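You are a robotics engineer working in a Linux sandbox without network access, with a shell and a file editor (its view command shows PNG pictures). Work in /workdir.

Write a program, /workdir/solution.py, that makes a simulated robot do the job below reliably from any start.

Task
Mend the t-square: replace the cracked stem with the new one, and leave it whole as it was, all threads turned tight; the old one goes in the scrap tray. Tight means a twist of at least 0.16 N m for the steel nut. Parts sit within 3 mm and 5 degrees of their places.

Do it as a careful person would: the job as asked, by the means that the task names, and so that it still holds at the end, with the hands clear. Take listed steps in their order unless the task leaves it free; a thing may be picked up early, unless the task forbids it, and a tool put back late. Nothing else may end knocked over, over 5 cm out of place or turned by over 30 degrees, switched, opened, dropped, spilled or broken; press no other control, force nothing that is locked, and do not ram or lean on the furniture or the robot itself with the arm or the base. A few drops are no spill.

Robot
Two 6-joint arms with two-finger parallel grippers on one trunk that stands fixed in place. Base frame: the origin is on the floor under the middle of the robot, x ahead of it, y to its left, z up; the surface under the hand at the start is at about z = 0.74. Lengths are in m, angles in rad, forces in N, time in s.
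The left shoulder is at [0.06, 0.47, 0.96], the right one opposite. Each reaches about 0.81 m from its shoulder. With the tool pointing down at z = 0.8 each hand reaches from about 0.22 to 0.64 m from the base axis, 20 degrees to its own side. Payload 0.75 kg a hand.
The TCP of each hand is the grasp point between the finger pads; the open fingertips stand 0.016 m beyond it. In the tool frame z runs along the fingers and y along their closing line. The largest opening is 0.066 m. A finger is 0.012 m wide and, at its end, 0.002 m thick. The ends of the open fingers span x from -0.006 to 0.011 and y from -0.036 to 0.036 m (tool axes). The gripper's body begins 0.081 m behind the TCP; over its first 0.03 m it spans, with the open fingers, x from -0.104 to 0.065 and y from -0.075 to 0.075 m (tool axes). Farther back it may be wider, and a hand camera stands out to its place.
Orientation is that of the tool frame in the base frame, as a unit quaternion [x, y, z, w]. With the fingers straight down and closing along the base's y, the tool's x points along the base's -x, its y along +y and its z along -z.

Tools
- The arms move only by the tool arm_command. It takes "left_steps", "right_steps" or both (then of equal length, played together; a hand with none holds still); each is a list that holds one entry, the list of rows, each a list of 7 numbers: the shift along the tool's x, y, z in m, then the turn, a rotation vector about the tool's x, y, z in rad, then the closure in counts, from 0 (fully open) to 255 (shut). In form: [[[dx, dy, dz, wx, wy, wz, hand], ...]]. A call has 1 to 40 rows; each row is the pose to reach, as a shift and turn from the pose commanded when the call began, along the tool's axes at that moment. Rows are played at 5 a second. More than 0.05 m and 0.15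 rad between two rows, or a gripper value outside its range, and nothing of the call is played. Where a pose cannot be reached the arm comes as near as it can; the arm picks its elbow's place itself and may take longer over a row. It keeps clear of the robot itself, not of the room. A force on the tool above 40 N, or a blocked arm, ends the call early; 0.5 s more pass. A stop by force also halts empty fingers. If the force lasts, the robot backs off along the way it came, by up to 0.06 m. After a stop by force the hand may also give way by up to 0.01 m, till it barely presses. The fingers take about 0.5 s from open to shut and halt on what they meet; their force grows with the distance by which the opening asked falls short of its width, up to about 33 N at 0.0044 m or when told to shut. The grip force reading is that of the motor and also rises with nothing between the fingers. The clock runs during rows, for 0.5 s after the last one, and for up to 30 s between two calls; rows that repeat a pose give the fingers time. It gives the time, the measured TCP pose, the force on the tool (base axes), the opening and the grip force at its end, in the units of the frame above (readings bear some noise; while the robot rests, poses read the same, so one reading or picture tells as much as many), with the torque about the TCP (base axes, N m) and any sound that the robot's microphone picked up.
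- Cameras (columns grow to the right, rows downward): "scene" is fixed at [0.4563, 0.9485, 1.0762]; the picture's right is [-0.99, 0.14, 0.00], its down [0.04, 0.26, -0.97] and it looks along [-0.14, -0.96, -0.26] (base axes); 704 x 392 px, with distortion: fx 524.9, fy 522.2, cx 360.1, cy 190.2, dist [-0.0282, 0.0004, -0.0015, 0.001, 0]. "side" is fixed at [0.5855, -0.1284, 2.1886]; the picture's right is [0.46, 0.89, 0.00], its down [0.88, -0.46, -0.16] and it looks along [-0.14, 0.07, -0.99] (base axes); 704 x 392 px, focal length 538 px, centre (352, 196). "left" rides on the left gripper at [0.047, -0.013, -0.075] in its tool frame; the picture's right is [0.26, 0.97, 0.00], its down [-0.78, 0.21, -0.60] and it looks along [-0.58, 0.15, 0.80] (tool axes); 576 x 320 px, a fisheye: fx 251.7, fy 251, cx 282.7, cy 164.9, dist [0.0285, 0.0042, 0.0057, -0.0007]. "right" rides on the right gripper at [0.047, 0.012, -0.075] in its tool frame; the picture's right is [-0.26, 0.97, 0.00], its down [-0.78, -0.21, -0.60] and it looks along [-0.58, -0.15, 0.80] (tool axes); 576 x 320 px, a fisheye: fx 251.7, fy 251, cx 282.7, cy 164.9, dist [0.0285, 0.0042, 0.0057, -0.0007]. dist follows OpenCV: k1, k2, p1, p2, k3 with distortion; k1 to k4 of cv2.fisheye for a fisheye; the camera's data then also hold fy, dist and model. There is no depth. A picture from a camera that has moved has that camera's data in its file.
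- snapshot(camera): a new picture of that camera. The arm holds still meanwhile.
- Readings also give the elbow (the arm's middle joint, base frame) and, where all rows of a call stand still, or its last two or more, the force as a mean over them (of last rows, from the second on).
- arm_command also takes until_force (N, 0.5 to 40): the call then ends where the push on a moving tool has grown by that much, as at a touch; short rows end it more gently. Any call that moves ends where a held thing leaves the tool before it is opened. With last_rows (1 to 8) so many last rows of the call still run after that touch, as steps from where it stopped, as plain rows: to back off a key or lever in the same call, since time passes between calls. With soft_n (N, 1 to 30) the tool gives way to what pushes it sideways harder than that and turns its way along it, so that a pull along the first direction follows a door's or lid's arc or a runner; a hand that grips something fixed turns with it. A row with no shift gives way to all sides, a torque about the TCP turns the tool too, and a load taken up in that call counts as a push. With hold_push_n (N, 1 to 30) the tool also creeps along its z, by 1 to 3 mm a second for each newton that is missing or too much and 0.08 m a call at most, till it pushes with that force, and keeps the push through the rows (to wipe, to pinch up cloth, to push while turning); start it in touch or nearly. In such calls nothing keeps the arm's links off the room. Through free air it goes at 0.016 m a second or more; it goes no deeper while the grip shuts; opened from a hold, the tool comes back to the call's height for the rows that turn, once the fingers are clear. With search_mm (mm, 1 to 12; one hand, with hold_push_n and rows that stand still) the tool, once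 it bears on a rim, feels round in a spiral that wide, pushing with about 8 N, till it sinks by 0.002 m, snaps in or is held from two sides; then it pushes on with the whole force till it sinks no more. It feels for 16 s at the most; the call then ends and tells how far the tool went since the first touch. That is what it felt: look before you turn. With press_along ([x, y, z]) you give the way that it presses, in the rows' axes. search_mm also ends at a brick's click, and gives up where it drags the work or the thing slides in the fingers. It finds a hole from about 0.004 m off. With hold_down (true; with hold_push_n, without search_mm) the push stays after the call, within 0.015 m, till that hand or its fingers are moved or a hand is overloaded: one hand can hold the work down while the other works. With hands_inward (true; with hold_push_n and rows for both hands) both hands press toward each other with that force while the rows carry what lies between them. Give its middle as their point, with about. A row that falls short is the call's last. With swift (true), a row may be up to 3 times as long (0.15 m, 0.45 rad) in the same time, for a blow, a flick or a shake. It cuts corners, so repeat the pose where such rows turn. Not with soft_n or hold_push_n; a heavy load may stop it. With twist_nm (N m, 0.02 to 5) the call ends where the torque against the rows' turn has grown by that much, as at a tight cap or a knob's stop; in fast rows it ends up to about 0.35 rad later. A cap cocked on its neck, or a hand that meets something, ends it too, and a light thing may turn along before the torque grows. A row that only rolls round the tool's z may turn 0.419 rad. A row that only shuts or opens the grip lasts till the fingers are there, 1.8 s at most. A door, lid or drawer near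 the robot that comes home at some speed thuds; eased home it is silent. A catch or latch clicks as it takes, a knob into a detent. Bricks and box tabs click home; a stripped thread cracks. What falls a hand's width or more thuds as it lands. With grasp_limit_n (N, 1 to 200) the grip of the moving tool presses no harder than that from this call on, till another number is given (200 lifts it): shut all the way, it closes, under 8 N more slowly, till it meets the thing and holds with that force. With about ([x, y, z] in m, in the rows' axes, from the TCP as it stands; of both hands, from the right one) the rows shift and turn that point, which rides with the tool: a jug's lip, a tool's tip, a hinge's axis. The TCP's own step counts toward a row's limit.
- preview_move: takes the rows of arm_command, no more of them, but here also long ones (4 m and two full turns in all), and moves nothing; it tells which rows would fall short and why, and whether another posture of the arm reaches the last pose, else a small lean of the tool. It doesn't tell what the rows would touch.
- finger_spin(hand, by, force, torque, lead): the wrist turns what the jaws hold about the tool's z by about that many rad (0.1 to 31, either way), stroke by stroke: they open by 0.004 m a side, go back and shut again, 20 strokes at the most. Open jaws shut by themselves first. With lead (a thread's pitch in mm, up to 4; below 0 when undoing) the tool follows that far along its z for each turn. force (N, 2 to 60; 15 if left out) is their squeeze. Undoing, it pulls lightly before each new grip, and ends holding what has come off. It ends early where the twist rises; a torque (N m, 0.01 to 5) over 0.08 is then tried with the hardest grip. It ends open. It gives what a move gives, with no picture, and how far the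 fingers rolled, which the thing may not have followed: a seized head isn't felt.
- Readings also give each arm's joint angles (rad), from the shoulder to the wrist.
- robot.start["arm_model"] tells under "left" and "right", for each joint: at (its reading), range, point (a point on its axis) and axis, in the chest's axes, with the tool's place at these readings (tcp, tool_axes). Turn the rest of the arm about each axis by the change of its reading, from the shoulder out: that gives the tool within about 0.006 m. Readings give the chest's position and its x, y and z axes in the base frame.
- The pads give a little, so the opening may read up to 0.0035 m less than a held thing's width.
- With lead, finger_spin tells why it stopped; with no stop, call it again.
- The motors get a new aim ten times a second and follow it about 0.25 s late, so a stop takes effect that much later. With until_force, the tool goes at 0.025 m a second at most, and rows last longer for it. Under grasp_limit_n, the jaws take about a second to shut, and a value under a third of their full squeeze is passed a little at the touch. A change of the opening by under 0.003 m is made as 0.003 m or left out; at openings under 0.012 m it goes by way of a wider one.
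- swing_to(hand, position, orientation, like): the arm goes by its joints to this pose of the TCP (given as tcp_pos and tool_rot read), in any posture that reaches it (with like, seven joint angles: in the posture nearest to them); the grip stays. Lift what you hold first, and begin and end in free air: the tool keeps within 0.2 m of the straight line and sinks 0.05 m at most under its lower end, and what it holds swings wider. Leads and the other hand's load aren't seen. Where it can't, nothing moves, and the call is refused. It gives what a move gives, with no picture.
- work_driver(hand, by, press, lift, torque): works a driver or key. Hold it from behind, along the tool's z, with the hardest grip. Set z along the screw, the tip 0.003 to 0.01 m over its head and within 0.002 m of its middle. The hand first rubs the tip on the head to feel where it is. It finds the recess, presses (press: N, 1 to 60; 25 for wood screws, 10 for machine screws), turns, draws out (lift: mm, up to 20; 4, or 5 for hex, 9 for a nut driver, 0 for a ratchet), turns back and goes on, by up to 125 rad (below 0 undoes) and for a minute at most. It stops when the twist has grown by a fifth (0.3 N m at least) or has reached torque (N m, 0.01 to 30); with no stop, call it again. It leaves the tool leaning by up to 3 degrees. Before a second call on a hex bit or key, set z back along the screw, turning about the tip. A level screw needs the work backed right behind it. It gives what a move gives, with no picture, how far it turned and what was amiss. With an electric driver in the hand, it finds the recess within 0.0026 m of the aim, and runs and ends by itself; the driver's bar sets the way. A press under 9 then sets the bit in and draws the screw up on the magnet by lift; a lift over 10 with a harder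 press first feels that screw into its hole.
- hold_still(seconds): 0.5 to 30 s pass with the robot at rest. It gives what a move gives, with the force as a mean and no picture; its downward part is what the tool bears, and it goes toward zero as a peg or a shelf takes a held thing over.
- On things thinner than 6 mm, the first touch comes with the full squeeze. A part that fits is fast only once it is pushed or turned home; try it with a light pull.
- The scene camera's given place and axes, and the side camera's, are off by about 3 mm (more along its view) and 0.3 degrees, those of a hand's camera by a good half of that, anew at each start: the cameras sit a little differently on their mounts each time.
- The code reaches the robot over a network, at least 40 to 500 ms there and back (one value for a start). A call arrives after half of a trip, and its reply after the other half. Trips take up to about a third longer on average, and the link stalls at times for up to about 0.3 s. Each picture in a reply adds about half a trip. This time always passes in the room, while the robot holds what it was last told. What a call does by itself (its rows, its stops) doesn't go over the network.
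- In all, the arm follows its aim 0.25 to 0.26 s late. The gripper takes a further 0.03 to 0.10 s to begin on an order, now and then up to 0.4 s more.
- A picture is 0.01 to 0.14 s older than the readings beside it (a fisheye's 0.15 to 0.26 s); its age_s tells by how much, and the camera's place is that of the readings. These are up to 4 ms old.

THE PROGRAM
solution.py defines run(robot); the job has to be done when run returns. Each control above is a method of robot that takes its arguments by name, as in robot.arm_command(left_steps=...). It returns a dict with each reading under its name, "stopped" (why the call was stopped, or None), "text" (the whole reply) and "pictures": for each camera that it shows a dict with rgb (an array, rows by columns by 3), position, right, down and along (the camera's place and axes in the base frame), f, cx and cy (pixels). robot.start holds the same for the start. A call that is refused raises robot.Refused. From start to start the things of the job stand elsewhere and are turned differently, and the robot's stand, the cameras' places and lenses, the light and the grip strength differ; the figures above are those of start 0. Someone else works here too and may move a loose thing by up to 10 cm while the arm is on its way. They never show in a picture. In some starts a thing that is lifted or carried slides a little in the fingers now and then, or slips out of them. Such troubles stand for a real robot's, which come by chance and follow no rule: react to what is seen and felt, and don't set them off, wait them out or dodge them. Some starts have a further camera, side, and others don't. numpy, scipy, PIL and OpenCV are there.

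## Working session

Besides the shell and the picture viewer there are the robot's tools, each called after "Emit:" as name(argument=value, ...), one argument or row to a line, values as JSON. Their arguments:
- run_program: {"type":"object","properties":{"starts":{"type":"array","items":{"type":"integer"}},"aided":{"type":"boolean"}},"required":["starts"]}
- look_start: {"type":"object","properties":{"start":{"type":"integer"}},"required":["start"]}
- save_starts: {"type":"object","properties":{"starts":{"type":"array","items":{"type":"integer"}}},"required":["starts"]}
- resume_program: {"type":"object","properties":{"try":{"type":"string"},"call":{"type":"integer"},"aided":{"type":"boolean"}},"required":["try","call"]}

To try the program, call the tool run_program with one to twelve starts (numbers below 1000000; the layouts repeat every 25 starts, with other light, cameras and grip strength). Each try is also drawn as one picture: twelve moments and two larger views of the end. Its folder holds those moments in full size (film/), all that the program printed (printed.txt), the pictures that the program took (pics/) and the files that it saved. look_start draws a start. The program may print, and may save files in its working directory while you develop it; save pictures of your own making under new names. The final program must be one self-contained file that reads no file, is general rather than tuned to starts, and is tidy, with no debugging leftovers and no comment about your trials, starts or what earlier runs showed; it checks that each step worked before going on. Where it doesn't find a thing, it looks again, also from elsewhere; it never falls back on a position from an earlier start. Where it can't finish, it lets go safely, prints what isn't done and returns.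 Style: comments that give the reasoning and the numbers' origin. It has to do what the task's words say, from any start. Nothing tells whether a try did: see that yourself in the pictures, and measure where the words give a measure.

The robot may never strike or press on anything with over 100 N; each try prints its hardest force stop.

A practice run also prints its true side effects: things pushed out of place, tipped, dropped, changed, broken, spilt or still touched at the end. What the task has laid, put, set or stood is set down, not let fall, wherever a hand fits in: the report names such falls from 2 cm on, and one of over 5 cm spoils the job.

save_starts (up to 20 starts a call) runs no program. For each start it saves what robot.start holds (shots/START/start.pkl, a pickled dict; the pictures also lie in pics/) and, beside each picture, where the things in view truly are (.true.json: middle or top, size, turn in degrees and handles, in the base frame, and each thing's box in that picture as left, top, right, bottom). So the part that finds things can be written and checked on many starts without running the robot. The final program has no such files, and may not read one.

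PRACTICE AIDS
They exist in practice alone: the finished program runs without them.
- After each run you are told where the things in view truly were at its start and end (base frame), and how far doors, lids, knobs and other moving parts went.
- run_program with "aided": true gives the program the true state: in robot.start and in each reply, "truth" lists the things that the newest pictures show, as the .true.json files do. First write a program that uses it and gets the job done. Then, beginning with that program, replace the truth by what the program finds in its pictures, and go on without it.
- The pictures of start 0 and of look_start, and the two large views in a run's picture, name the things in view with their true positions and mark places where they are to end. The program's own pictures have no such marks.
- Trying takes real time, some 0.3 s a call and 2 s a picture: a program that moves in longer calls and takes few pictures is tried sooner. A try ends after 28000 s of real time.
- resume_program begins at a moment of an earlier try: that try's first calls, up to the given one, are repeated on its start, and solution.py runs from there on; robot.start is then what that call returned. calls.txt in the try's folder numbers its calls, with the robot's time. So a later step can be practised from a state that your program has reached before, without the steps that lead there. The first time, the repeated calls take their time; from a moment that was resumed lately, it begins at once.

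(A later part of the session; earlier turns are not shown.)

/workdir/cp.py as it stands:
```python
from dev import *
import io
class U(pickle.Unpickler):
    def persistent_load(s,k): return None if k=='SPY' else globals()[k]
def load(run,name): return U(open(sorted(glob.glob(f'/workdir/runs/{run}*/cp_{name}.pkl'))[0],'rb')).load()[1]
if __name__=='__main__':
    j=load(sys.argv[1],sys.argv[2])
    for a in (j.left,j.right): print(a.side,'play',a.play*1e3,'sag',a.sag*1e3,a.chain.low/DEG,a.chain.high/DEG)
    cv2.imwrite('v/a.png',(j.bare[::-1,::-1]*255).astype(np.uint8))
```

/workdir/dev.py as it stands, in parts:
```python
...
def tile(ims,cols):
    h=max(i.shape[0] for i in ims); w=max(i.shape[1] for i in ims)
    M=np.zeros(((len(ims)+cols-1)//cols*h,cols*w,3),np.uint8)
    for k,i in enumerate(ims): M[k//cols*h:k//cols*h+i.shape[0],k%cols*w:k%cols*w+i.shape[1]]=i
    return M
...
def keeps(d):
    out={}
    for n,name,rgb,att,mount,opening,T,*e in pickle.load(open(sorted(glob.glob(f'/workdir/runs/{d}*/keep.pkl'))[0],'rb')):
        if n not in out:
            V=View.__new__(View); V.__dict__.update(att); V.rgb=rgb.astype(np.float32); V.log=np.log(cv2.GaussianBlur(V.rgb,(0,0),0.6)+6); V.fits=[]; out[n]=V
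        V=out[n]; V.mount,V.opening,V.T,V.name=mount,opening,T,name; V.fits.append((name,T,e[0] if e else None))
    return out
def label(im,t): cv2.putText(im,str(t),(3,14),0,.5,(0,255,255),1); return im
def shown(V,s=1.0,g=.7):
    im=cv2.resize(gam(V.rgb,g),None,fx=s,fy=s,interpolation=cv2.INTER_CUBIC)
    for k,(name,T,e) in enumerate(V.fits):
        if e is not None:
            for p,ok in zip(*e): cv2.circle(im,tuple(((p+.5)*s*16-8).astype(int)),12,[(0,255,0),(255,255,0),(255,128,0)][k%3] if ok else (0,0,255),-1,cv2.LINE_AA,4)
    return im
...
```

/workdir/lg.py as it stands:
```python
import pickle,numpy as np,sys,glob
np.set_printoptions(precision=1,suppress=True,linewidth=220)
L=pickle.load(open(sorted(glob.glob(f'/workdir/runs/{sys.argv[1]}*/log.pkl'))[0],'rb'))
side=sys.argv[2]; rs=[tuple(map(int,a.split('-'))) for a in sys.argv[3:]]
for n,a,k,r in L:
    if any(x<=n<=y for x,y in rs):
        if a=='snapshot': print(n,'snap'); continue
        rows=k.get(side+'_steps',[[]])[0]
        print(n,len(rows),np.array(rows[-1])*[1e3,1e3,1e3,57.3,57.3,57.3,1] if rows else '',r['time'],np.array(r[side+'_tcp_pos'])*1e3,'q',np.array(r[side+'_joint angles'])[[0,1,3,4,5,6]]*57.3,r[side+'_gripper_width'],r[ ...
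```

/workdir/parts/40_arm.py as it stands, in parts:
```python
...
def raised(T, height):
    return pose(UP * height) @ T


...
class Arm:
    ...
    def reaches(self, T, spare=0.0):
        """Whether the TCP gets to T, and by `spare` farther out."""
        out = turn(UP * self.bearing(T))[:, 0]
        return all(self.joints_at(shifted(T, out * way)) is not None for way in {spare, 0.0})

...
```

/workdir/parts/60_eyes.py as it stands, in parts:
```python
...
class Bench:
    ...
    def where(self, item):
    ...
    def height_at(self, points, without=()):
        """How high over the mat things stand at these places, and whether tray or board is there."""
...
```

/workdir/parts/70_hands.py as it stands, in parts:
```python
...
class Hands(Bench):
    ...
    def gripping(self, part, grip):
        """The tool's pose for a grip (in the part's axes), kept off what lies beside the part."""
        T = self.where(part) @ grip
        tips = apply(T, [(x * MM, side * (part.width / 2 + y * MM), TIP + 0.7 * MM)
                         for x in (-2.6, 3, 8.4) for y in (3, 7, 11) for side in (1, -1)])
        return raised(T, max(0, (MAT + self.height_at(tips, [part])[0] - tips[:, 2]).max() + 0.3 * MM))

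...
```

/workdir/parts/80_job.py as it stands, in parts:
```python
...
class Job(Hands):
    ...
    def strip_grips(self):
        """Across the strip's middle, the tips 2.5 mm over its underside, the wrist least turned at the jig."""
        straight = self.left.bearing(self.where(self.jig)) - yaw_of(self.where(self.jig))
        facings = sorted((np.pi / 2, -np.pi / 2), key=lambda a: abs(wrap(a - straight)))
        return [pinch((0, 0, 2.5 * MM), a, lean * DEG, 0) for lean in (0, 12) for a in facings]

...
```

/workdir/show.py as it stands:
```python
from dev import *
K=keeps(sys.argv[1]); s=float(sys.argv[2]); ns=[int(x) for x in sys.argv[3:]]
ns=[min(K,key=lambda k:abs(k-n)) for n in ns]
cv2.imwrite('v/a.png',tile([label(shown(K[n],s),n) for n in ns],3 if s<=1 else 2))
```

```bash
cd /workdir && python3 - <<'EOF'
from cp import *
ims=[]
for s in (66,56):
    j=load('017_start%d'%s,'s2')
    h,t=j.height_at(j.CHART.reshape(-1,3)); h=h.reshape(j.bare.shape)
    im=np.zeros(j.bare.shape+(3,),np.uint8); im[j.bare]=(0,160,0); im[...,2]=np.clip(h*8000,0,255)
    ims.append(cv2.resize(im[::-1,::-1],None,fx=2,fy=2,interpolation=0))
K=keeps('017_start66'); print(sorted(K)[:12])
ims+= [label(shown(K[n]),n) for n in sorted(K)[3:7]]
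cv2.imwrite('v/a.png',tile(ims,3))
EOF
awk '/checkpoint s5/{f=1} f' runs/017_start56/notes.txt | cut -c1-200 | head -5; grep -n "set down" runs/017_start56/notes.txt | cut -c1-200
```

```text
[4, 6, 8, 10, 12, 14, 16, 18, 20, 24, 26, 33]
[267] checkpoint s5
[267] SETBACK the left hand cannot get at the clamp strip
[268] SETBACK the left hand cannot get at the clamp strip
[268] SETBACK the left hand cannot get at the clamp strip
[268] SETBACK the left hand cannot get at the clamp strip
74:[109] set down t=184.8 tcp [-0.6 -0.  23.7] tilt [-1.1 -0.1] j6 0.11 w 0.0214 F [-1.3, 1.4, 8.5] Mz 0.05 g 33.0  
107:[178] set down t=308.5 tcp [ 0.8 -0.3 19.6] tilt [0.3 0.5] j6 0.26 w 0.0214 F [2.0, -1.1, 6.6] Mz 0.02 g 33.4  
122:[196] set down t=335.3 tcp [ 1.3  2.2 19.5] tilt [ 0.8 -0.9] j6 2.49 w 0.0228 F [1.6, -1.0, 3.8] Mz -0.02 g 32.6  
```

View /workdir/v/a.png

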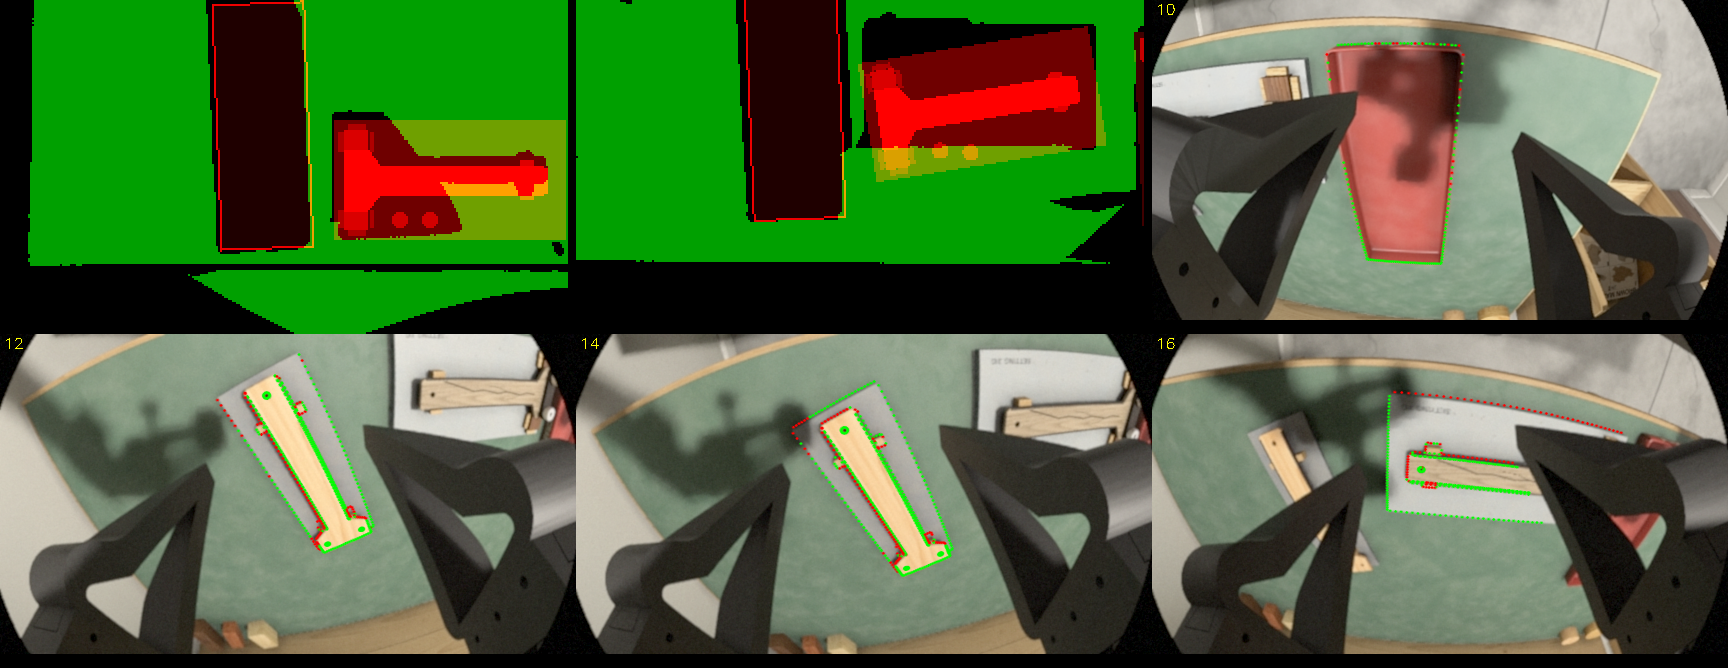

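```bash
cd /workdir && python3 - <<'EOF'
from cp import *
j=load('017_start56','s5')
print(j.where(j.strip), j.strip.holder)
for g in j.strip_grips():
    T=j.gripping(j.strip,g); print((T-j.where(j.strip)@g)[2,3]*1e3,[j.left.reaches(raised(T,up),0.004) for up in (0,.05)])
EOF
grep "clamp strip" runs/017_start56/notes.txt | tail -5 | cut -c1-200; awk '/checkpoint s7/{f=1} f' runs/017_start51/notes.txt | grep -v "spot \|look " | cut -c1-230 | head -90
```

```text
[[ 0.99 -0.16  0.02  0.42]
 [ 0.16  0.98 -0.1   0.15]
 [ 0.    0.11  0.99  0.75]
 [ 0.    0.    0.    1.  ]] None
7.561359099430454 [True, True]
7.582569506805026 [True, True]
8.63459051604587 [True, True]
7.545126667108604 [True, True]
[268] SETBACK the left hand cannot get at the clamp strip
[268] SETBACK the left hand cannot get at the clamp strip
[268] SETBACK the left hand cannot get at the clamp strip
[268] SETBACK the left hand cannot get at the clamp strip
[268] SETBACK the left hand cannot get at the clamp strip
[414] checkpoint s7
[417] see second nut 0.43 25 [ 2.13 -1.24  0.01] [-0. -0.  0.] 3
[417] SETBACK the second nut is not where it was
[425] see second nut 0.74 41 [ 0.12 -0.11 -0.67] [ 0.28 -0.02  0.  ] 1
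[427] see second nut 0.75 40 [-0.28  0.5   0.54] [ 1.71  1.93 -0.01] 3
[431] at second nut t=618.1 tcp [-0.7  0.5 24.1] tilt [-0.1  0.3] j6 0.01 w 0.0379 F [-4.1, 3.7, 0.8] Mz 0.0 g 0.2  
[434] see second nut 0.61 25 [-0.13  0.07  0.62] [-0.1  -0.12 -0.  ] 8
[436] see second nut 0.67 26 [-2.67  1.58  6.33] [3.74 5.61 0.08] 8
[436]    over studs [-1.5  -6.12 19.54] [-1.86  7.54 97.02] [3.6, -2.8, -1.4]
[441] see second nut 0.77 30 [ 0.29  0.04 -2.37] [ 1.18  3.47 -0.01] 3
[441]    over studs [-0.77  0.38  2.01] [-1.5   3.24 97.54] [3.9, -2.9, -2.0]
[443] see second nut 0.82 31 [-0.28  0.15  0.13] [1.21 1.57 0.07] 1
[443]    over studs [-0.72  0.24  0.48] [-1.91  5.24 97.47] [-2.0, 0.8, 7.0]
[445] see second nut 0.72 28 [-0.17  0.17  0.25] [1.7  2.16 0.1 ] 1
[445]    over studs [-0.57  0.54  0.37] [-2.67  8.16 97.61] [-0.1, 0.4, 5.9]
[447] see second nut 0.73 28 [-0.11  0.06  0.07] [0.37 0.5  0.02] 1
[447]    over studs [-0.36  0.17  9.31] [-2.82  8.67 97.58] [0.4, -0.3, -5.1]
[453] see second nut 0.72 26 [-0.19  0.14  0.06] [0.45 0.58 0.03] 1
[453]    over studs [-0.64 -0.13  4.86] [ 0.83  0.89 98.03] [3.3, -0.9, -2.6]
[455] see second nut 0.66 25 [-0.11  0.03  0.14] [1.57 1.86 0.1 ] 8
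[455]    over studs [0.2  0.8  0.43] [ 0.35  3.24 98.3 ] [-1.5, 0.8, 7.1]
[457] see second nut 0.55 21 [-0.05  0.14  0.07] [1.97 2.39 0.12] 8
[457]    over studs [0.03 0.18 0.04] [-0.26  6.72 98.76] [-2.7, 2.3, 7.0]
[459] see second nut 0.62 25 [-0.62  0.17 -0.29] [-1.53 -2.02 -0.06] 8
[459]    over studs [-0.14 -1.48  8.77] [ 0.08  4.18 98.44] [-0.6, 1.7, -2.5]
[465] see second nut 0.56 22 [0.21 0.11 0.65] [1.9  2.36 0.09] 8
[465]    over studs [-0.2   0.44  5.53] [-0.52  2.87 98.67] [2.8, -2.1, -2.3]
[467] see second nut 0.53 21 [ 0.03 -0.03  0.14] [2.1  2.6  0.12] 8
[467]    over studs [0.39 1.91 0.49] [-1.15  6.22 98.91] [-0.5, 0.6, 7.7]
[469] see second nut 0.63 22 [-0.15 -0.23  2.74] [-5.57 -8.17 -0.08] 8
[469]    over studs [0.9  2.19 2.93] [ 1.84 -4.51 99.17] [0.3, -0.1, 6.4]
[471] see second nut 0.62 22 [ 0.05 -0.04  0.08] [-0.37 -0.55 -0.01] 8
[471]    over studs [ 0.97  0.53 12.12] [ 1.6  -5.01 99.02] [0.6, -1.2, -3.3]
[476] see second nut 0.57 21 [ 0.06 -0.05 -0.1 ] [0.12 0.1  0.01] 8
[476]    over studs [ 1.11 -0.2   3.24] [-0.27  0.35 98.71] [-2.6, 1.0, 0.3]
[478] see second nut 0.64 23 [0.12 0.19 0.11] [2.36 3.04 0.04] 8
[478]    over studs [-0.04  2.    1.89] [-0.74  4.55 98.99] [-3.4, 2.5, 8.9]
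[480] see second nut 0.68 24 [ 0.45 -0.33 -0.42] [-0.02 -0.49  0.04] 8
[480]    over studs [0.71 2.79 1.49] [-0.66  4.36 99.22] [-0.3, 1.6, 5.8]
[482] see second nut 0.64 24 [-0.92  0.59 -2.77] [1.19 1.49 0.04] 8
[482]    over studs [0.08 0.96 7.75] [-1.21  6.78 99.19] [-0.5, 0.4, -2.9]
[486] see second nut 0.76 30 [ 0.3  -0.1  -0.51] [0.54 0.73 0.  ] 1
[486]    over studs [-0.59 -0.42  3.64] [-0.17  1.29 99.74] [3.1, -2.2, -1.6]
[488] see second nut 0.75 29 [ 0.22 -0.17 -0.24] [ 0.1   0.21 -0.01] 1
[488]    over studs [-0.69 -1.88 -5.49] [-0.4   2.1  99.38] [-0.2, 0.1, 1.1]
[489] see second nut 0.69 27 [ 0.12 -0.1  -0.16] [-0.1  -0.02 -0.01] 8
[489]    over studs [-0.58 -1.68 -5.69] [-0.49  2.04 99.33] [-0.2, 0.1, 1.1]
[494] see second nut 0.66 36 [0.22 0.27 0.5 ] [-0.05  0.05 -0.  ] 3
[494] SETBACK row 1 steps farther than a row can; nothing moved
[502] see second nut 0.68 38 [-0.61  0.12 -3.68] [ 0.09 -0.07 -0.  ] 3
[505] stroke to 1.40 t=725.7 tcp [-0.7 31.6 61. ] tilt [ 0.2 -0.6] j6 -2.88 w 0.0216 F [1.2, -0.1, 2.8] Mz 0.01 g 20.2  
[505] []
[508] see second nut 0.75 43 [-0.52  0.19 -0.26] [-0.02 -0.08 -0.  ] 1
[511] stroke to 0.21 t=743.3 tcp [-0.8 32.4 58.6] tilt [ 0.1 -0.5] j6 -2.90 w 0.0216 F [-0.6, -0.5, 1.8] Mz 0.07 g 20.1  
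[511] []
[514] see second nut 0.69 40 [-0.56  0.17 -0.08] [-0.02 -0.08  0.  ] 3
[517] stroke to -0.80 t=761.6 tcp [-0.6 33.  57.7] tilt [-0.  -0.1] j6 -2.89 w 0.0217 F [0.4, 0.2, 0.5] Mz 0.06 g 19.5  
[517] []
[520] see second nut 0.67 38 [-0.46  0.21 -0.72] [-0.02 -0.06 -0.  ] 3
[523] stroke to -0.92 t=775.6 tcp [-1.  32.2 60.3] tilt [-0.  -0.2] j6 -2.90 w 0.0217 F [0.9, -0.9, 0.1] Mz 0.04 g 20.5  
[523] []
[526] see second nut 0.70 39 [-0.84 -0.25 -2.34] [ 0.16 -0.13 -0.  ] 3
[530] stroke to -0.92 t=793.5 tcp [-0.4 32.7 63.1] tilt [-0.  -0.3] j6 -2.90 w 0.0217 F [-0.8, -1.0, 0.5] Mz 0.05 g 20.4  
[530] []
[533] see second nut 0.82 40 [-0.76 -0.14 -2.87] [ 0.12 -0.13 -0.  ] 3
[536] stroke to -0.92 t=811.0 tcp [-0.7 32.6 60.6] tilt [-0.1 -0.3] j6 -2.90 w 0.0217 F [1.0, -0.2, 3.1] Mz 0.03 g 19.5  
[536] []
[539] see second nut 0.92 44 [-0.8  -0.07 -4.12] [-0.06 -0.02  0.01] 3
[542] TEXT arm_command stopped in row 10 (left hand): the torque grew by the amount asked; the commanded pose is now the measured one
[542] stroke to -0.27 t=822.2 tcp [-0.4 31.  59.7] tilt [-0.1 -0.6] j6 1.18 w 0.0217 F [-1.6, 1.2, -0.2] Mz -0.14 g 20.3 stopped in row 10 (left hand): the torque grew by the amount asked; the commanded pose is now the measured on
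[542] []
[555] tighten [0.0, 0.15, 0.13, 0.22, 0.2, 0.21, 0.07, 0.09, 0.13, 0.1, 0.18, 0.22, 0.14, 0.08] []
[558] see second nut 0.87 41 [-0.78 -0.06 -4.19] [ 0.08 -0.06  0.  ] 3
[563] TEXT arm_command stopped in row 3 (left hand): the torque grew by the amount asked; the commanded pose is now the measured one
[563] stroke to -0.03 t=842.0 tcp [-1.  31.8 59.6] tilt [-0.2 -0.4] j6 2.71 w 0.0217 F [-2.4, 2.3, -0.6] Mz -0.11 g 20.2 stopped in row 3 (left hand): the torque grew by the amount asked; the commanded pose is now the measured one
[563] []
[576] tighten [0.0, 0.08, 0.12, 0.25, 0.27, 0.24, 0.21, 0.09, 0.1, 0.14, 0.15, 0.12, -0.04, -0.02] []
[579] see second nut 0.77 37 [-0.23  0.29 -3.22] [-0.41 -0.04 -0.  ] 1
[579] confirm second nut [-0.23  0.29 -3.22]
[579] SETBACK the second nut is not down on its seat
[586] see second nut 0.85 33 [-0.57 -0.28 -1.22] [ 0.02 -0.07  0.  ] 3
[591] TEXT arm_command stopped in row 3 (left hand): the torque grew by the amount asked; the commanded pose is now the measured one
[591] stroke to -0.04 t=873.3 tcp [ 0.3 32.3 60.8] tilt [0.1 0.3] j6 2.63 w 0.0217 F [-1.0, 1.8, 0.1] Mz -0.08 g 19.4 stopped in row 3 (left hand): the torque grew by the amount asked; the commanded pose is now the measured one ['
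[591] []
[602] TEXT arm_command stopped in row 1 (left hand): the held thing left the tool; the commanded pose is now the measured one
[602] SETBACK the left arm did not get there (stopped in row 1 (left hand): the held thing left the tool; the commanded pose is now the measured one)
[610] see second nut 0.76 32 [-0.64  0.02 -4.36] [-0.11 -0.05  0.  ] 3
[612] TEXT arm_command stopped in row 3 (left hand): the torque grew by the amount asked; the commanded pose is now the measured one
[612] stroke to -0.05 t=899.1 tcp [ 0.8 32.6 61.1] tilt [-0.   0.1] j6 2.60 w 0.0217 F [-1.3, 1.7, -1.5] Mz -0.09 g 19.8 stopped in row 3 (left hand): the torque grew by the amount asked; the commanded pose is now the measured one
[612] []
```

```bash
cd /workdir && awk -F'[][]' '$2>=178 && $2<=203' runs/017_start56/notes.txt | cut -c1-200; echo; awk -F'[][]' '$2>=130 && $2<=185' runs/017_start51/notes.txt | cut -c1-200; grep TEXT runs/017_start51/notes.txt | grep -v "torque grew" | cut -c1-200
```

```text
[178] set down t=308.5 tcp [ 0.8 -0.3 19.6] tilt [0.3 0.5] j6 0.26 w 0.0214 F [2.0, -1.1, 6.6] Mz 0.02 g 33.4  
[181] look setting jig 0.70 258/385  [-0.53 -0.09  0.03] [ 0.17  0.06 -0.  ] off [ 0.17 -0.06 -0.28  1.17 -3.64 -0.59]
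[181] see second nut 0.79 46 [ 0.17  0.09 -0.08] [0. 0. 0.] 1
[181] checkpoint s2
[184] look setting jig 0.83 292/381  [ 0.18 -0.18 -0.25] [ 0.35  0.31 -0.11] off [ 0.36 -0.11 -0.14  0.69 -3.79 -0.36]
[184] see clamp strip 0.83 74 [-0.16 -0.25  0.33] [0.03 0.   0.11] 1
[186] look setting jig 0.81 170/219  [-0.36  0.15  0.05] [-0.15 -0.04 -0.01] off [ 0.28 -0.08 -0.21  0.83 -3.66 -0.49]
[186] see clamp strip 0.81 80 [-0.27 -0.07  0.17] [-0.03  0.01 -0.15] 1
[188] at clamp strip t=322.1 tcp [ 0.6  2.6 19. ] tilt [ 0.4 -0.2] j6 0.72 w 0.0394 F [2.2, -0.5, 0.6] Mz -0.01 g 0.0  
[191] look setting jig 0.88 168/190  [-0.25 -0.02  0.34] [ 0.07 -0.09 -0.04] off [ 0.25 -0.17 -0.1   0.86 -3.78 -0.59]
[191] see clamp strip 0.96 81 [ 0.08 -0.48 -0.38] [ 0.47  0.24 -0.19] 1
[193] look scrap tray 0.54 28/53  [-2.15  3.07 -0.58] [ 0.06 -0.13  0.78] off [ 0.22  0.01 -0.29  1.01 -3.72 -0.58]
[193] look setting jig 0.73 116/183  [0.78 0.58 0.65] [-0.31  0.72  0.03] off [ 0.31  0.57 -1.48  0.78 -2.34 -0.44]
[195] look setting jig 0.46 27/76  [0. 0. 0.] [0. 0. 0.] off [ 0.31  0.57 -1.48  0.78 -2.34 -0.44]
[195] see clamp strip 0.75 47 [ 0.1  -0.16  0.54] [-0.33 -0.11  0.29] 1
[196] set down t=335.3 tcp [ 1.3  2.2 19.5] tilt [ 0.8 -0.9] j6 2.49 w 0.0228 F [1.6, -1.0, 3.8] Mz -0.02 g 32.6  
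[199] look setting jig 0.66 53/101  [-0.39  0.52 -0.26] [0.09 0.14 0.04] off [ 0.3   0.63 -1.53  0.58 -2.29 -0.3 ]
[199] see clamp strip 0.63 38 [22.03 -2.99 13.5 ] [ 6.09 -0.08 -0.26] 3
[199] checkpoint s3
[203] look setting jig 0.89 430/483  [1.05 0.71 0.75] [ 0.25 -1.12  0.06] off [ 0.1   0.04 -0.41  1.35 -3.73 -0.81]
[203] see cracked stem 0.93 280 [-0.41 -0.08  0.45] [0.06 0.05 0.05] 1

[132] look setting jig 0.82 335/444  [-0.    0.37 -0.03] [ 0.08 -0.02 -0.76] off [-0.82 -0.03 -0.45  2.26  1.79  0.41]
[132] see second nut 0.97 56 [ 0.15 -0.01  0.14] [ 0.03  0.01 -0.  ] 1
[135] undo 6.0 6.461690689530952 []
[137] look setting jig 0.78 204/289  [ 0.16 -0.31 -0.16] [-0.   -0.08  0.03] off [-0.81 -0.08 -0.34  2.34  1.68  0.41]
[137] see clamp strip 0.79 18 [-0.16 -0.13  3.66] [ 2.98 -0.02  0.06] 1
[137] lifted 7.188351705864182 strip followed 5.323236548292844
[141] look setting jig 0.79 324/439  [-0.33 -0.06  0.23] [0.04 0.13 0.86] off [-0.76 -0.11 -0.33  2.18  1.74  0.89]
[141] see second nut 0.28 7 [ 0.01 -0.03  0.2 ] [ 0. -0. -0.] 3
[146] SETBACK the second nut is not where it was
[151] look setting jig 0.82 315/396  [-0.3  -0.91 -0.63] [ 0.46 -0.   -0.84] off [-0.63 -0.46  0.41  1.91  0.94  0.34]
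[151] spot second nut [0.46 0.18 0.77] 0 0.56 14 0.027999999999999983 0.02729999990002341
[151] spot second nut [0.58 0.15 0.74] 0 0.34 19 -4.163336342344337e-17 0.0
[151] spot second nut [0.38 0.21 0.78] -0 0.18 8 0.039999999999999994 0.040999999900037665
[151] spot second nut [0.54 0.18 0.74] 0 0.16 9 -4.163336342344337e-17 0.0
[151] spot second nut [0.4  0.19 0.78] 0 0.50 20 0.039999999999999994 0.040999999900037665
[151] spot second nut [0.51 0.2  0.73] -0 0.27 12 -4.163336342344337e-17 0.0
[151] spot second nut [0.57 0.16 0.75] 0 0.31 17 -4.163336342344337e-17 0.0
[151] spot second nut [0.41 0.17 0.77] 0 0.53 22 0.03199999999999999 0.0329999999000421
[151] spot second nut [0.37 0.23 0.77] -0 0.20 5 0.03199999999999999 0.0329999999000421
[151] spot second nut [0.39 0.21 0.78] 0 0.26 11 0.039999999999999994 0.040999999900037665
[151] spot second nut [0.41 0.24 0.75] -0 0.16 7 0.01399999999999997 0.01399999990000822
[151] spot second nut [0.57 0.14 0.75] -0 0.29 15 -4.163336342344337e-17 0.0
[153] look setting jig 0.59 48/80  [0.52 0.   0.65] [0.05 0.03 0.04] off [-0.58 -0.59  0.53  1.86  0.93  0.54]
[153] spot second nut [0.46 0.18 0.77] -0 0.77 27 0.027999999999999983 0.02729999990002341
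[153] spot second nut [0.49 0.2  0.76] 0 0.35 15 0.021999999999999978 0.021999999900032208
[153] spot second nut [0.61 0.21 0.74] -0 0.36 21 -4.163336342344337e-17 0.0
[153] spot second nut [0.69 0.16 0.74] 0 0.32 18 -4.163336342344337e-17 0.0
[153] spot second nut [0.63 0.2  0.74] -0 0.21 12 -4.163336342344337e-17 0.0
[153] spot second nut [0.51 0.18 0.74] -0 0.14 6 -4.163336342344337e-17 0.0
[153] spot second nut [0.55 0.12 0.74] -1 0.00 0 -4.163336342344337e-17 0.0
[153] spot second nut [0.65 0.18 0.74] 0 0.30 18 -4.163336342344337e-17 0.0
[153] spot second nut [0.51 0.16 0.74] -0 0.28 16 -4.163336342344337e-17 0.0
[153] spot second nut [0.69 0.14 0.75] 0 0.29 16 -4.163336342344337e-17 0.0
[153] spot second nut [0.67 0.17 0.75] -0 0.09 5 -4.163336342344337e-17 0.0
[153] spot second nut [0.55 0.31 0.74] -0 0.14 6 0.003999999999999962 0.003999999900017315
[155] look setting jig 0.70 168/247  [-0.49 -0.24 -0.8 ] [ 0.14 -0.26 -0.19] off [-0.68 -0.72  0.94  2.04  0.4   0.15]
[155] spot second nut [0.46 0.18 0.76] 0 0.72 26 0.027999999999999983 0.02729999990002341
[155] spot second nut [0.43 0.18 0.77] 0 0.34 15 0.03199999999999999 0.0329999999000421
[155] spot second nut [0.45 0.31 0.75] -0 0.40 10 0.003999999999999962 0.003999999900017315
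[155] spot second nut [0.47 0.09 0.75] 2 0.00 0 0.01399999999999997 0.01399999990002243
[155] spot second nut [0.61 0.13 0.74] -0 0.31 16 -4.163336342344337e-17 0.0
[155] spot second nut [0.43 0.15 0.75] -0 0.24 10 0.01399999999999997 0.03299999990002789
[155] spot second nut [0.42 0.21 0.78] 0 0.28 9 0.039999999999999994 0.040999999900037665
[155] spot second nut [0.53 0.19 0.74] 0 0.29 17 -4.163336342344337e-17 0.0
[155] spot second nut [0.56 0.18 0.74] 0 0.20 12 -4.163336342344337e-17 0.0
[155] spot second nut [0.44 0.2  0.77] 2 0.00 0 0.039999999999999994 0.040999999900051876
[155] spot second nut [0.46 0.31 0.75] 0 0.44 11 0.003999999999999962 0.003999999900017315
[155] spot second nut [0.44 0.16 0.77] 0 0.39 8 0.03199999999999999 0.01399999990002243
[158] look setting jig 0.77 206/272  [-0.05  0.31  0.45] [-0.15 -0.13  0.17] off [-0.79 -0.75  0.89  2.24  0.54  0.12]
[158] see second nut 0.78 44 [-0.08  0.18 -0.59] [-0.36  0.27  0.  ] 1
[160] look setting jig 0.71 119/177  [ 0.07  0.24 -0.19] [-0.   -0.01 -0.07] off [-0.8  -0.67  0.77  2.26  0.57  0.04]
[160] see second nut 0.80 43 [-0.   -0.05  0.03] [ 1.44  1.04 -0.04] 3
[164] at second nut t=261.2 tcp [ 1.3 -0.5 21. ] tilt [ 0.2 -0.4] j6 0.02 w 0.0376 F [-3.2, 1.9, 1.7] Mz -0.04 g 0.1  
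[167] look setting jig 0.74 201/278  [ 0.   -0.23  0.26] [-0.03  0.01 -0.  ] off [-0.78 -0.67  0.72  2.27  0.65  0.05]
[167] see second nut 0.65 26 [-0.97  0.52  0.03] [-0.03  0.03  0.  ] 8
[170] look setting jig 0.75 172/245  [ 0.01  0.21 -0.64] [-0.18  0.31 -0.08] off [-0.73 -0.37  0.27  2.08  1.12  0.07]
[170] see second nut 0.78 31 [-2.43  1.68  3.6 ] [4.88 8.92 0.01] 3
[173] set down t=271.8 tcp [ 2.7 -0.8 18.6] tilt [ 8.9 -5.3] j6 0.11 w 0.0221 F [-4.9, 4.7, 6.6] Mz -0.05 g 20.1  
[176] look setting jig 0.80 187/237  [ 0.22 -0.16 -0.36] [ 0.12 -0.06 -0.  ] off [-0.69 -0.42  0.46  2.04  0.84  0.16]
[176] see second nut 0.55 29 [-3.66 -1.86 -0.07] [-0. -0. -0.] 3
[176] checkpoint s2
[179] look setting jig 0.81 287/399  [-0.19 -0.07 -0.09] [ 0.18 -0.01  0.03] off [-0.67 -0.52  0.67  1.94  0.58  0.27]
[179] see clamp strip 0.90 93 [ 0.01 -0.23  0.14] [ 0.07  0.01 -0.02] 1
[181] look setting jig 0.73 135/190  [ 0.05  0.08 -0.19] [-0.13  0.06 -0.06] off [-0.67 -0.4   0.48  1.96  0.79  0.19]
[181] see clamp strip 0.89 99 [-0.06  0.15 -0.04] [-0.04 -0.    0.15] 1
[184] at clamp strip t=284.2 tcp [-0.2  1.8 17.1] tilt [-0.  -0.3] j6 0.52 w 0.0391 F [-0.3, -0.4, 0.4] Mz -0.07 g 0.0  
[602] TEXT arm_command stopped in row 1 (left hand): the held thing left the tool; the commanded pose is now the measured one
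[621] TEXT arm_command stopped in row 1 (left hand): the held thing left the tool; the commanded pose is now the measured one
[642] TEXT arm_command stopped in row 1 (left hand): the held thing left the tool; the commanded pose is now the measured one
```

```bash
cd /workdir && grep -h "tighten" runs/017_start5[14]/notes.txt | cut -c1-200; python3 - <<'EOF'
import pickle,glob,numpy as np
for f in sorted(glob.glob('runs/01[1-7]*/log.pkl')):
    L=pickle.load(open(f,'rb'))
    g=[[r[s+'_grasp_force'] for n,a,k,r in L if s+'_grasp_force' in r and r[s+'_grasp_force']>10] for s in ('left','right')]
    print(f[5:-8],[round(float(np.median(x)),1) if x else None for x in g],end=' | ')
EOF
echo; python3 lg.py 017_start51 left 588-603 | cut -c1-260
```

```text
[370] tighten [0.0, 0.11, 0.16, 0.17, 0.25, 0.19, 0.14, 0.03, 0.11, 0.16, 0.16, 0.23, 0.22, 0.1] []
[391] tighten [0.0, 0.17, 0.2, 0.11, 0.06, 0.07, 0.12, 0.13, 0.11, 0.01, 0.09, 0.11, -0.07, 0.03] []
[411] tighten [0.0, 0.2, 0.23, 0.21, 0.15, 0.11, 0.16, 0.16, 0.05, 0.09, 0.16, 0.22, 0.29, 0.22] []
[555] tighten [0.0, 0.15, 0.13, 0.22, 0.2, 0.21, 0.07, 0.09, 0.13, 0.1, 0.18, 0.22, 0.14, 0.08] []
[576] tighten [0.0, 0.08, 0.12, 0.25, 0.27, 0.24, 0.21, 0.09, 0.1, 0.14, 0.15, 0.12, -0.04, -0.02] []
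[425] tighten [0.0, 0.09, 0.23, 0.23, 0.3, 0.33] []
[520] tighten [0.0, 0.17, 0.21, 0.25, 0.26, 0.32] []
011_start1 [None, None] | 012_start1 [26.0, None] | 013_start1 [25.9, None] | 014_start1 [26.0, 25.9] | 015_start0 [32.9, None] | 015_start10 [33.0, 33.1] | 015_start11 [33.0, 33.1] | 015_start12 [33.0, None] | 015_start13 [32.9, None] | 015_start2 [30.0, 29.9] | 015_start3 [33.0, 33.0] | 015_start5 [22.0, 22.0] | 015_start6 [27.1, None] | 015_start7 [33.0, 32.8] | 015_start8 [33.0, 32.7] | 015_start9 [None, None] | 016_start54 [30.0, None] | 017_start51 [19.9, 19.9] | 017_start54 [30.0, 30.1] | 017_start56 [33.0, 33.0] | 017_start66 [32.9, None] | 
588 2 [  4.9  -2.4 -14.2   0.6   1.7  -0.1  58. ] 869.3 [447.1 186.5 798.7] q [ 37.2  36.   88.3  -3.   53.4 166.5] 0.0513 [3.5, -2.1, -3.3] 0.0 
589 2 [ 0.9 -0.3 -0.   0.1  0.3  0.  58. ] 870.3 [448.3 185.2 800.5] q [ 37.3  35.8  88.4  -3.   53.  166.3] 0.0513 [4.3, -3.3, -2.2] -0.03 
590 2 [  0.   0.   0.   0.   0.   0. 255.] 872.0 [448.2 185.5 800.8] q [ 37.2  35.7  88.4  -2.9  53.1 166. ] 0.0221 [2.8, -0.6, -0.2] 0.0 
591 29 [  0.    0.    0.    0.    0.  332.3 255. ] 873.3 [447.8 185.5 801. ] q [ 37.3  35.7  88.4  -2.9  53.2 151. ] 0.0217 [-1.0, 1.8, 0.1] -0.08 ['stopped in row 3 (left hand): the torque grew by the amount asked; the commanded pose is n']
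592 1 [  0.    0.    0.    0.    0.    2.9 255. ] 874.1 [447.8 185.1 801. ] q [ 37.2  35.7  88.4  -2.7  53.3 149.8] 0.0217 [-0.3, 0.1, 0.0] 0.17 
593 1 [  0.    0.    0.    0.    0.    2.9 255. ] 874.9 [447.7 185.  801.1] q [ 37.2  35.7  88.4  -2.7  53.3 147.3] 0.0217 [-2.0, 0.8, 1.0] 0.18 
594 1 [  0.    0.    0.    0.    0.    2.9 255. ] 875.7 [447.6 184.8 801.1] q [ 37.2  35.7  88.3  -2.7  53.3 144.8] 0.0219 [1.3, -2.4, 0.6] 0.23 
595 1 [  0.    0.    0.    0.    0.    2.9 255. ] 876.5 [447.7 184.8 801.2] q [ 37.2  35.7  88.3  -2.7  53.3 141.4] 0.0221 [-0.3, -1.1, -0.3] 0.17 
596 1 [  0.    0.    0.    0.    0.    2.9 255. ] 877.4 [447.4 184.  801.3] q [ 37.3  35.7  88.3  -2.7  53.3 137.8] 0.0217 [1.5, -1.4, 0.4] 0.07 
597 1 [  0.    0.    0.    0.    0.    2.9 255. ] 878.2 [447.2 183.5 801.3] q [ 37.4  35.7  88.3  -2.7  53.2 135.1] 0.0216 [-0.3, 0.0, 0.9] 0.07 
598 1 [  0.    0.    0.    0.    0.    2.9 255. ] 879.0 [447.2 182.9 801.4] q [ 37.5  35.7  88.3  -2.7  53.2 132.6] 0.0215 [1.6, -2.8, -0.7] 0.08 
599 1 [  0.    0.    0.    0.    0.    2.9 255. ] 879.8 [446.9 182.4 801.2] q [ 37.5  35.7  88.3  -2.7  53.1 129.8] 0.0213 [2.4, -2.2, 0.2] 0.09 
600 1 [  0.    0.    0.    0.    0.    2.9 255. ] 880.6 [446.8 181.9 801.2] q [ 37.6  35.7  88.3  -2.7  53.  127. ] 0.0215 [1.3, -3.6, -0.1] 0.15 
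601 1 [  0.    0.    0.    0.    0.    2.9 255. ] 881.7 [446.3 178.2 801.6] q [ 38.   35.7  88.3  -2.7  52.6 123.1] 0.0161 [1.4, -3.6, 0.0] -0.02 
602 1 [  0.    0.    0.    0.    0.    2.9 255. ] 883.0 [442.1 173.2 802.1] q [ 38.6  35.7  88.1  -2.4  52.9 120.5] 0.0 [-2.0, 1.1, -0.2] 0.02 ['stopped in row 1 (left hand): the held thing left the tool; the commanded pose is now the ']
603 2 [  0.    0.    0.    0.    0.    0.  139.1] 884.2 [442.9 174.2 802.4] q [ 38.5  35.8  88.1  -2.4  52.9 120.3] 0.03 [-1.0, 1.1, -0.3] -0.04 
```

```bash
cd /workdir && grep -h -B3 "tighten" runs/015_start2/notes.txt | cut -c1-260 | head -12; python3 -c "
import pickle
L=pickle.load(open('runs/015_start2/log.pkl','rb'))
t=[r['truth'] for n,a,k,r in L if r.get('truth')][-1]
print([x for x in t if 'nut' in x['name']])"; grep "checkpoint" runs/017_start54/notes.txt | tr '\n' ' '; grep -h "SETBACK\|TEXT" runs/017_start54/notes.txt | cut -c1-170
```

```text
[340] TEXT arm_command stopped in row 17 (left hand): the torque grew by the amount asked; the commanded pose is now the measured one
[340] stroke 6.00 t=574.6 tcp [  0.1 -32.2  59.6] tilt [-0.4 -0.1] j6 -0.02 w 0.0215 F [-0.6, 1.4, -0.1] Mz -0.18 g 30.5 stopped in row 17 (left hand): the torque grew by the amount asked; the commanded pose is now the measured one ['stopped in row 17 (left ha
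[340] [('steel nut', [0.439, 0.083, 0.787], -61.0, 0), ('steel nut', [0.433, 0.188, 0.746], -50.0, 0)]
[345] tighten [0.0, 0.12, 0.26, 0.26, 0.3, 0.33] [('steel nut', [0.439, 0.083, 0.787], -69.0, 0), ('steel nut', [0.433, 0.188, 0.746], -50.0, 0)]
--
[418] TEXT arm_command stopped in row 17 (left hand): the torque grew by the amount asked; the commanded pose is now the measured one
[418] stroke 6.02 t=709.8 tcp [ 0.4 32.5 60.6] tilt [ 0.  -0.4] j6 -0.14 w 0.0217 F [3.2, -1.6, 3.0] Mz -0.21 g 29.7 stopped in row 17 (left hand): the torque grew by the amount asked; the commanded pose is now the measured one ['stopped in row 17 (left hand):
[418] [('steel nut', [0.438, 0.083, 0.787], -69.0, 0), ('steel nut', [0.484, 0.127, 0.787], -60.0, 0)]
[421] tighten [0.0, 0.16, 0.28, 0.35] [('steel nut', [0.438, 0.083, 0.787], -69.0, 0), ('steel nut', [0.485, 0.127, 0.787], -62.0, 0)]
[{'name': 'walnut square head', 'centre': [0.461, 0.105, 0.772], 'size': [0.036, 0.15, 0.037], 'yaw': -46.0, 'tilt': 0, 'foot_top_z': [0.754, 0.791]}, {'name': 'steel nut', 'centre': [0.438, 0.083, 0.787], 'size': [0.023, 0.023, 0.013], 'yaw': -69.0, 'tilt': 0, 'foot_top_z': [0.781, 0.794]}, {'name': 'steel nut', 'centre': [0.485, 0.127, 0.787], 'size': [0.023, 0.023, 0.013], 'yaw': -62.0, 'tilt': 0, 'foot_top_z': [0.781, 0.794]}]
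[20] checkpoint s0 [110] checkpoint s1 [218] checkpoint s2 [239] checkpoint s3 [262] checkpoint s4 [317] checkpoint s5 [345] checkpoint s6 [428] checkpoint s7 [523] checkpoint s8 [123] SETBACK the setting jig is not where it was
[420] TEXT arm_command stopped in row 18 (left hand): the torque grew by the amount asked; the commanded pose is now the measured one
[439] TEXT arm_command stopped in row 7 (left hand): the held thing left the tool; the commanded pose is now the measured one
[439] SETBACK the left arm did not get there (stopped in row 7 (left hand): the held thing left the tool; the commanded pose is now the measured one)
[515] TEXT arm_command stopped in row 5 (left hand): the torque grew by the amount asked; the commanded pose is now the measured one
```

```bash
cd /workdir && awk -F'[][]' '($2>=112 && $2<=133) || ($2>=428 && $2<=470)' runs/017_start54/notes.txt | grep -v "spot" | cut -c1-200; python3 lg.py 017_start54 left 433-441 | cut -c1-200;  python3 show.py 017_start54 1 116 123 126 436 438 443
```

```text
[114] look setting jig 0.81 369/472  [ 1.5  -0.06  0.49] [-0.73 -0.14  0.02] off [-0.82  0.94 -2.02  2.3   1.52 -2.46]
[116] look setting jig 0.80 280/374  [-0.36 -0.12  0.23] [-0.02  0.02  0.07] off [-0.83  0.81 -1.82  2.3   1.48 -2.42]
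[116] see second nut 0.93 53 [-0.13 -0.06 -0.13] [ 0.03 -0.01  0.  ] 1
[120] undo 0.0 0.9230986699329929 []
[123] look setting jig 0.32 89/348  [0. 0. 0.] [0. 0. 0.] off [-0.83  0.81 -1.82  2.3   1.48 -2.42]
[123] SETBACK the setting jig is not where it was
[428] look setting jig 0.83 456/558  [-0.15  0.06 -0.17] [ 0.63 -0.92  0.2 ] off [-0.02 -0.21  0.2   1.54 -0.24 -1.71]
[428] see first nut 0.93 54 [ 0.38 -0.45 -0.69] [0.73 0.2  0.  ] 1
[428] confirm first nut [ 0.38 -0.45 -0.46]
[428] checkpoint s7
[431] look setting jig 0.72 117/183  [-0.76  0.96 -1.53] [-0.08  0.21  0.11] off [-0.14  0.06  0.03  1.5  -0.12 -1.64]
[431] see second nut 0.97 56 [-1.02 -0.69 -2.23] [-0.29  0.18 -0.  ] 1
[433] look setting jig 0.30 8/32  [0. 0. 0.] [0. 0. 0.] off [-0.14  0.06  0.03  1.5  -0.12 -1.64]
[433] see second nut 0.90 52 [-0.28  0.15  0.3 ] [ 0.02  0.53 -0.  ] 1
[437] at second nut t=758.3 tcp [ 1.5  0.3 17.6] tilt [0.9 0.2] j6 0.02 w 0.0375 F [-2.0, 3.3, 1.6] Mz -0.03 g 0.0  
[439] TEXT arm_command stopped in row 7 (left hand): the held thing left the tool; the commanded pose is now the measured one
[439] SETBACK the left arm did not get there (stopped in row 7 (left hand): the held thing left the tool; the commanded pose is now the measured one)
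[444] look setting jig 0.87 200/242  [ 0.23 -0.2   0.28] [-0.12  0.27 -0.07] off [-0.09  0.23 -0.32  1.45  0.36 -1.64]
[446] look setting jig 0.81 174/225  [ 0.28 -0.14  0.19] [ 0.04  0.03 -0.03] off [-0.03  0.23 -0.37  1.39  0.41 -1.58]
[449] look setting jig 0.77 164/215  [-0.54  0.26  0.02] [-0.   -0.13  0.2 ] off [-0.12  0.13 -0.17  1.47  0.21 -1.5 ]
[449] see second nut 0.88 51 [-0.57 -0.32  0.57] [-0.07 -0.19 -0.  ] 1
[451] look setting jig 0.44 20/47  [0. 0. 0.] [0. 0. 0.] off [-0.12  0.13 -0.17  1.47  0.21 -1.5 ]
[451] see second nut 0.96 55 [-0.18  0.26  0.6 ] [0.25 0.31 0.  ] 1
[451] at second nut t=779.7 tcp [ 0.2  0.4 20.6] tilt [ 0.3 -0.1] j6 0.09 w 0.0381 F [-0.9, 1.9, 1.2] Mz 0.05 g 0.0  
[454] look setting jig 0.83 205/250  [ 0.1  -0.08 -0.38] [ 0.14  0.03 -0.12] off [-0.05  0.14 -0.1   1.31  0.08 -1.46]
[454] see second nut 0.92 36 [ 0.58 -0.72  0.03] [-0.33  0.02 -0.  ] 1
[456] look setting jig 0.80 170/214  [0.32 0.1  2.93] [-0.18 -0.11 -0.36] off [-0.11  0.05 -0.51  1.52  0.62 -1.93]
[456] see second nut 0.85 33 [ 0.21 -0.22 -0.45] [-0.93 -0.46 -0.01] 1
[456]    over studs [-4.14  0.81 11.11] [-0.39 -0.97 91.04] [-6.2, 5.2, -0.1]
[460] look setting jig 0.81 184/228  [ 0.11 -0.05  0.03] [ 0.05 -0.   -0.06] off [-0.09  0.01 -0.43  1.49  0.56 -1.95]
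[460] see second nut 0.90 35 [-0.11 -0.09  0.06] [-0.03 -0.04  0.  ] 1
[460]    over studs [0.98 0.92 5.8 ] [-0.25 -0.57 90.55] [-4.1, 4.5, 0.3]
[462] look setting jig 0.69 154/225  [0.23 0.04 0.19] [-0.03  0.13  0.04] off [-0.05  0.14 -0.71  1.42  0.82 -1.86]
[462] see second nut 0.88 35 [-0.08  0.01  0.16] [ 0.02 -0.12 -0.  ] 1
[462]    over studs [ 0.46 -0.34 -1.64] [-0.05  0.43 90.42] [-4.3, 5.8, 0.5]
[464] look setting jig 0.67 147/227  [0.27 0.14 0.21] [-0.01  0.06  0.02] off [-0.02  0.21 -0.9   1.38  0.98 -1.81]
[464] see second nut 0.95 37 [-0.07  0.24  0.79] [0.22 0.2  0.  ] 1
[464]    over studs [ 0.18 -0.38 -3.06] [ 0.25  1.02 90.92] [2.9, -1.5, 5.5]
[465] look setting jig 0.68 149/225  [0.05 0.06 0.08] [-0.02  0.06 -0.02] off [-0.02  0.27 -1.04  1.35  1.11 -1.82]
[465] see second nut 0.97 38 [-0.05  0.07  0.16] [0.07 0.12 0.  ] 1
[465]    over studs [ 0.14 -0.38 -2.81] [ 0.24  1.23 90.9 ] [2.9, -1.5, 5.5]
[470] look setting jig 0.78 157/220  [ 0.16 -0.06 -1.08] [-0.68  0.11 -0.09] off [-0.14  1.03 -2.32  1.75  2.19 -2.1 ]
[470] see second nut 0.91 53 [ 0.55 -0.52 -0.49] [ 0.09  0.08 -0.  ] 1
433 snap
434 2 [  0.2  -0.6  -0.    0.2   0.1   0.2 108.2] 754.6 [312.6  64.7 758.3] q [58.5 41.6 87.  -1.4 51.7  1.7] 0.0375 [-0.5, -1.0, 1.9] 0.0 
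435 2 [ -0.5  -0.2  -0.    0.   -0.1   0.1 108.2] 755.8 [312.2  64.8 758. ] q [58.5 41.6 87.  -1.4 51.7  1.7] 0.0375 [0.0, 0.2, 1.3] -0.01 
436 2 [ -0.5   0.1  -0.   -0.   -0.1   0.1 108.2] 757.1 [311.9  65.3 757.1] q [58.5 41.7 87.  -1.3 51.7  1.3] 0.0375 [-1.3, 1.6, 0.4] -0.05 
437 2 [ -0.9  -0.2  -0.    0.   -0.2  -0.  108.2] 758.3 [311.9  65.1 756.3] q [58.5 41.8 87.  -1.3 51.6  1.3] 0.0375 [-2.0, 3.3, 1.6] -0.03 
438 2 [  0.   0.   0.   0.   0.   0. 255.] 759.8 [312.   63.6 756.3] q [58.5 41.8 87.  -1.1 51.2  1.3] 0.0221 [-0.4, 0.7, 6.2] -0.01 
439 10 [ -9.3   1.8 -80.8  -0.1  -2.4  -0.1 255. ] 761.9 [315.2  60.5 805. ] q [58.6 36.7 85.6 -1.4 57.2  1.6] 0.0 [0.1, -0.5, -2.2] 0.03 ['stopped in row 7 (left hand): the held thing left the tool; 
440 2 [  0.   0.   0.   0.   0.   0. 255.] 763.1 [314.7  60.7 805.4] q [58.6 36.6 85.6 -1.3 57.4  1.6] 0.0 [-1.7, 2.2, -0.2] -0.05 
441 2 [  0.    0.    0.    0.    0.    0.  139.1] 764.6 [315.4  60.  805.4] q [58.6 36.6 85.6 -1.4 57.1  1.6] 0.03 [1.8, -2.5, 0.4] -0.01 
```

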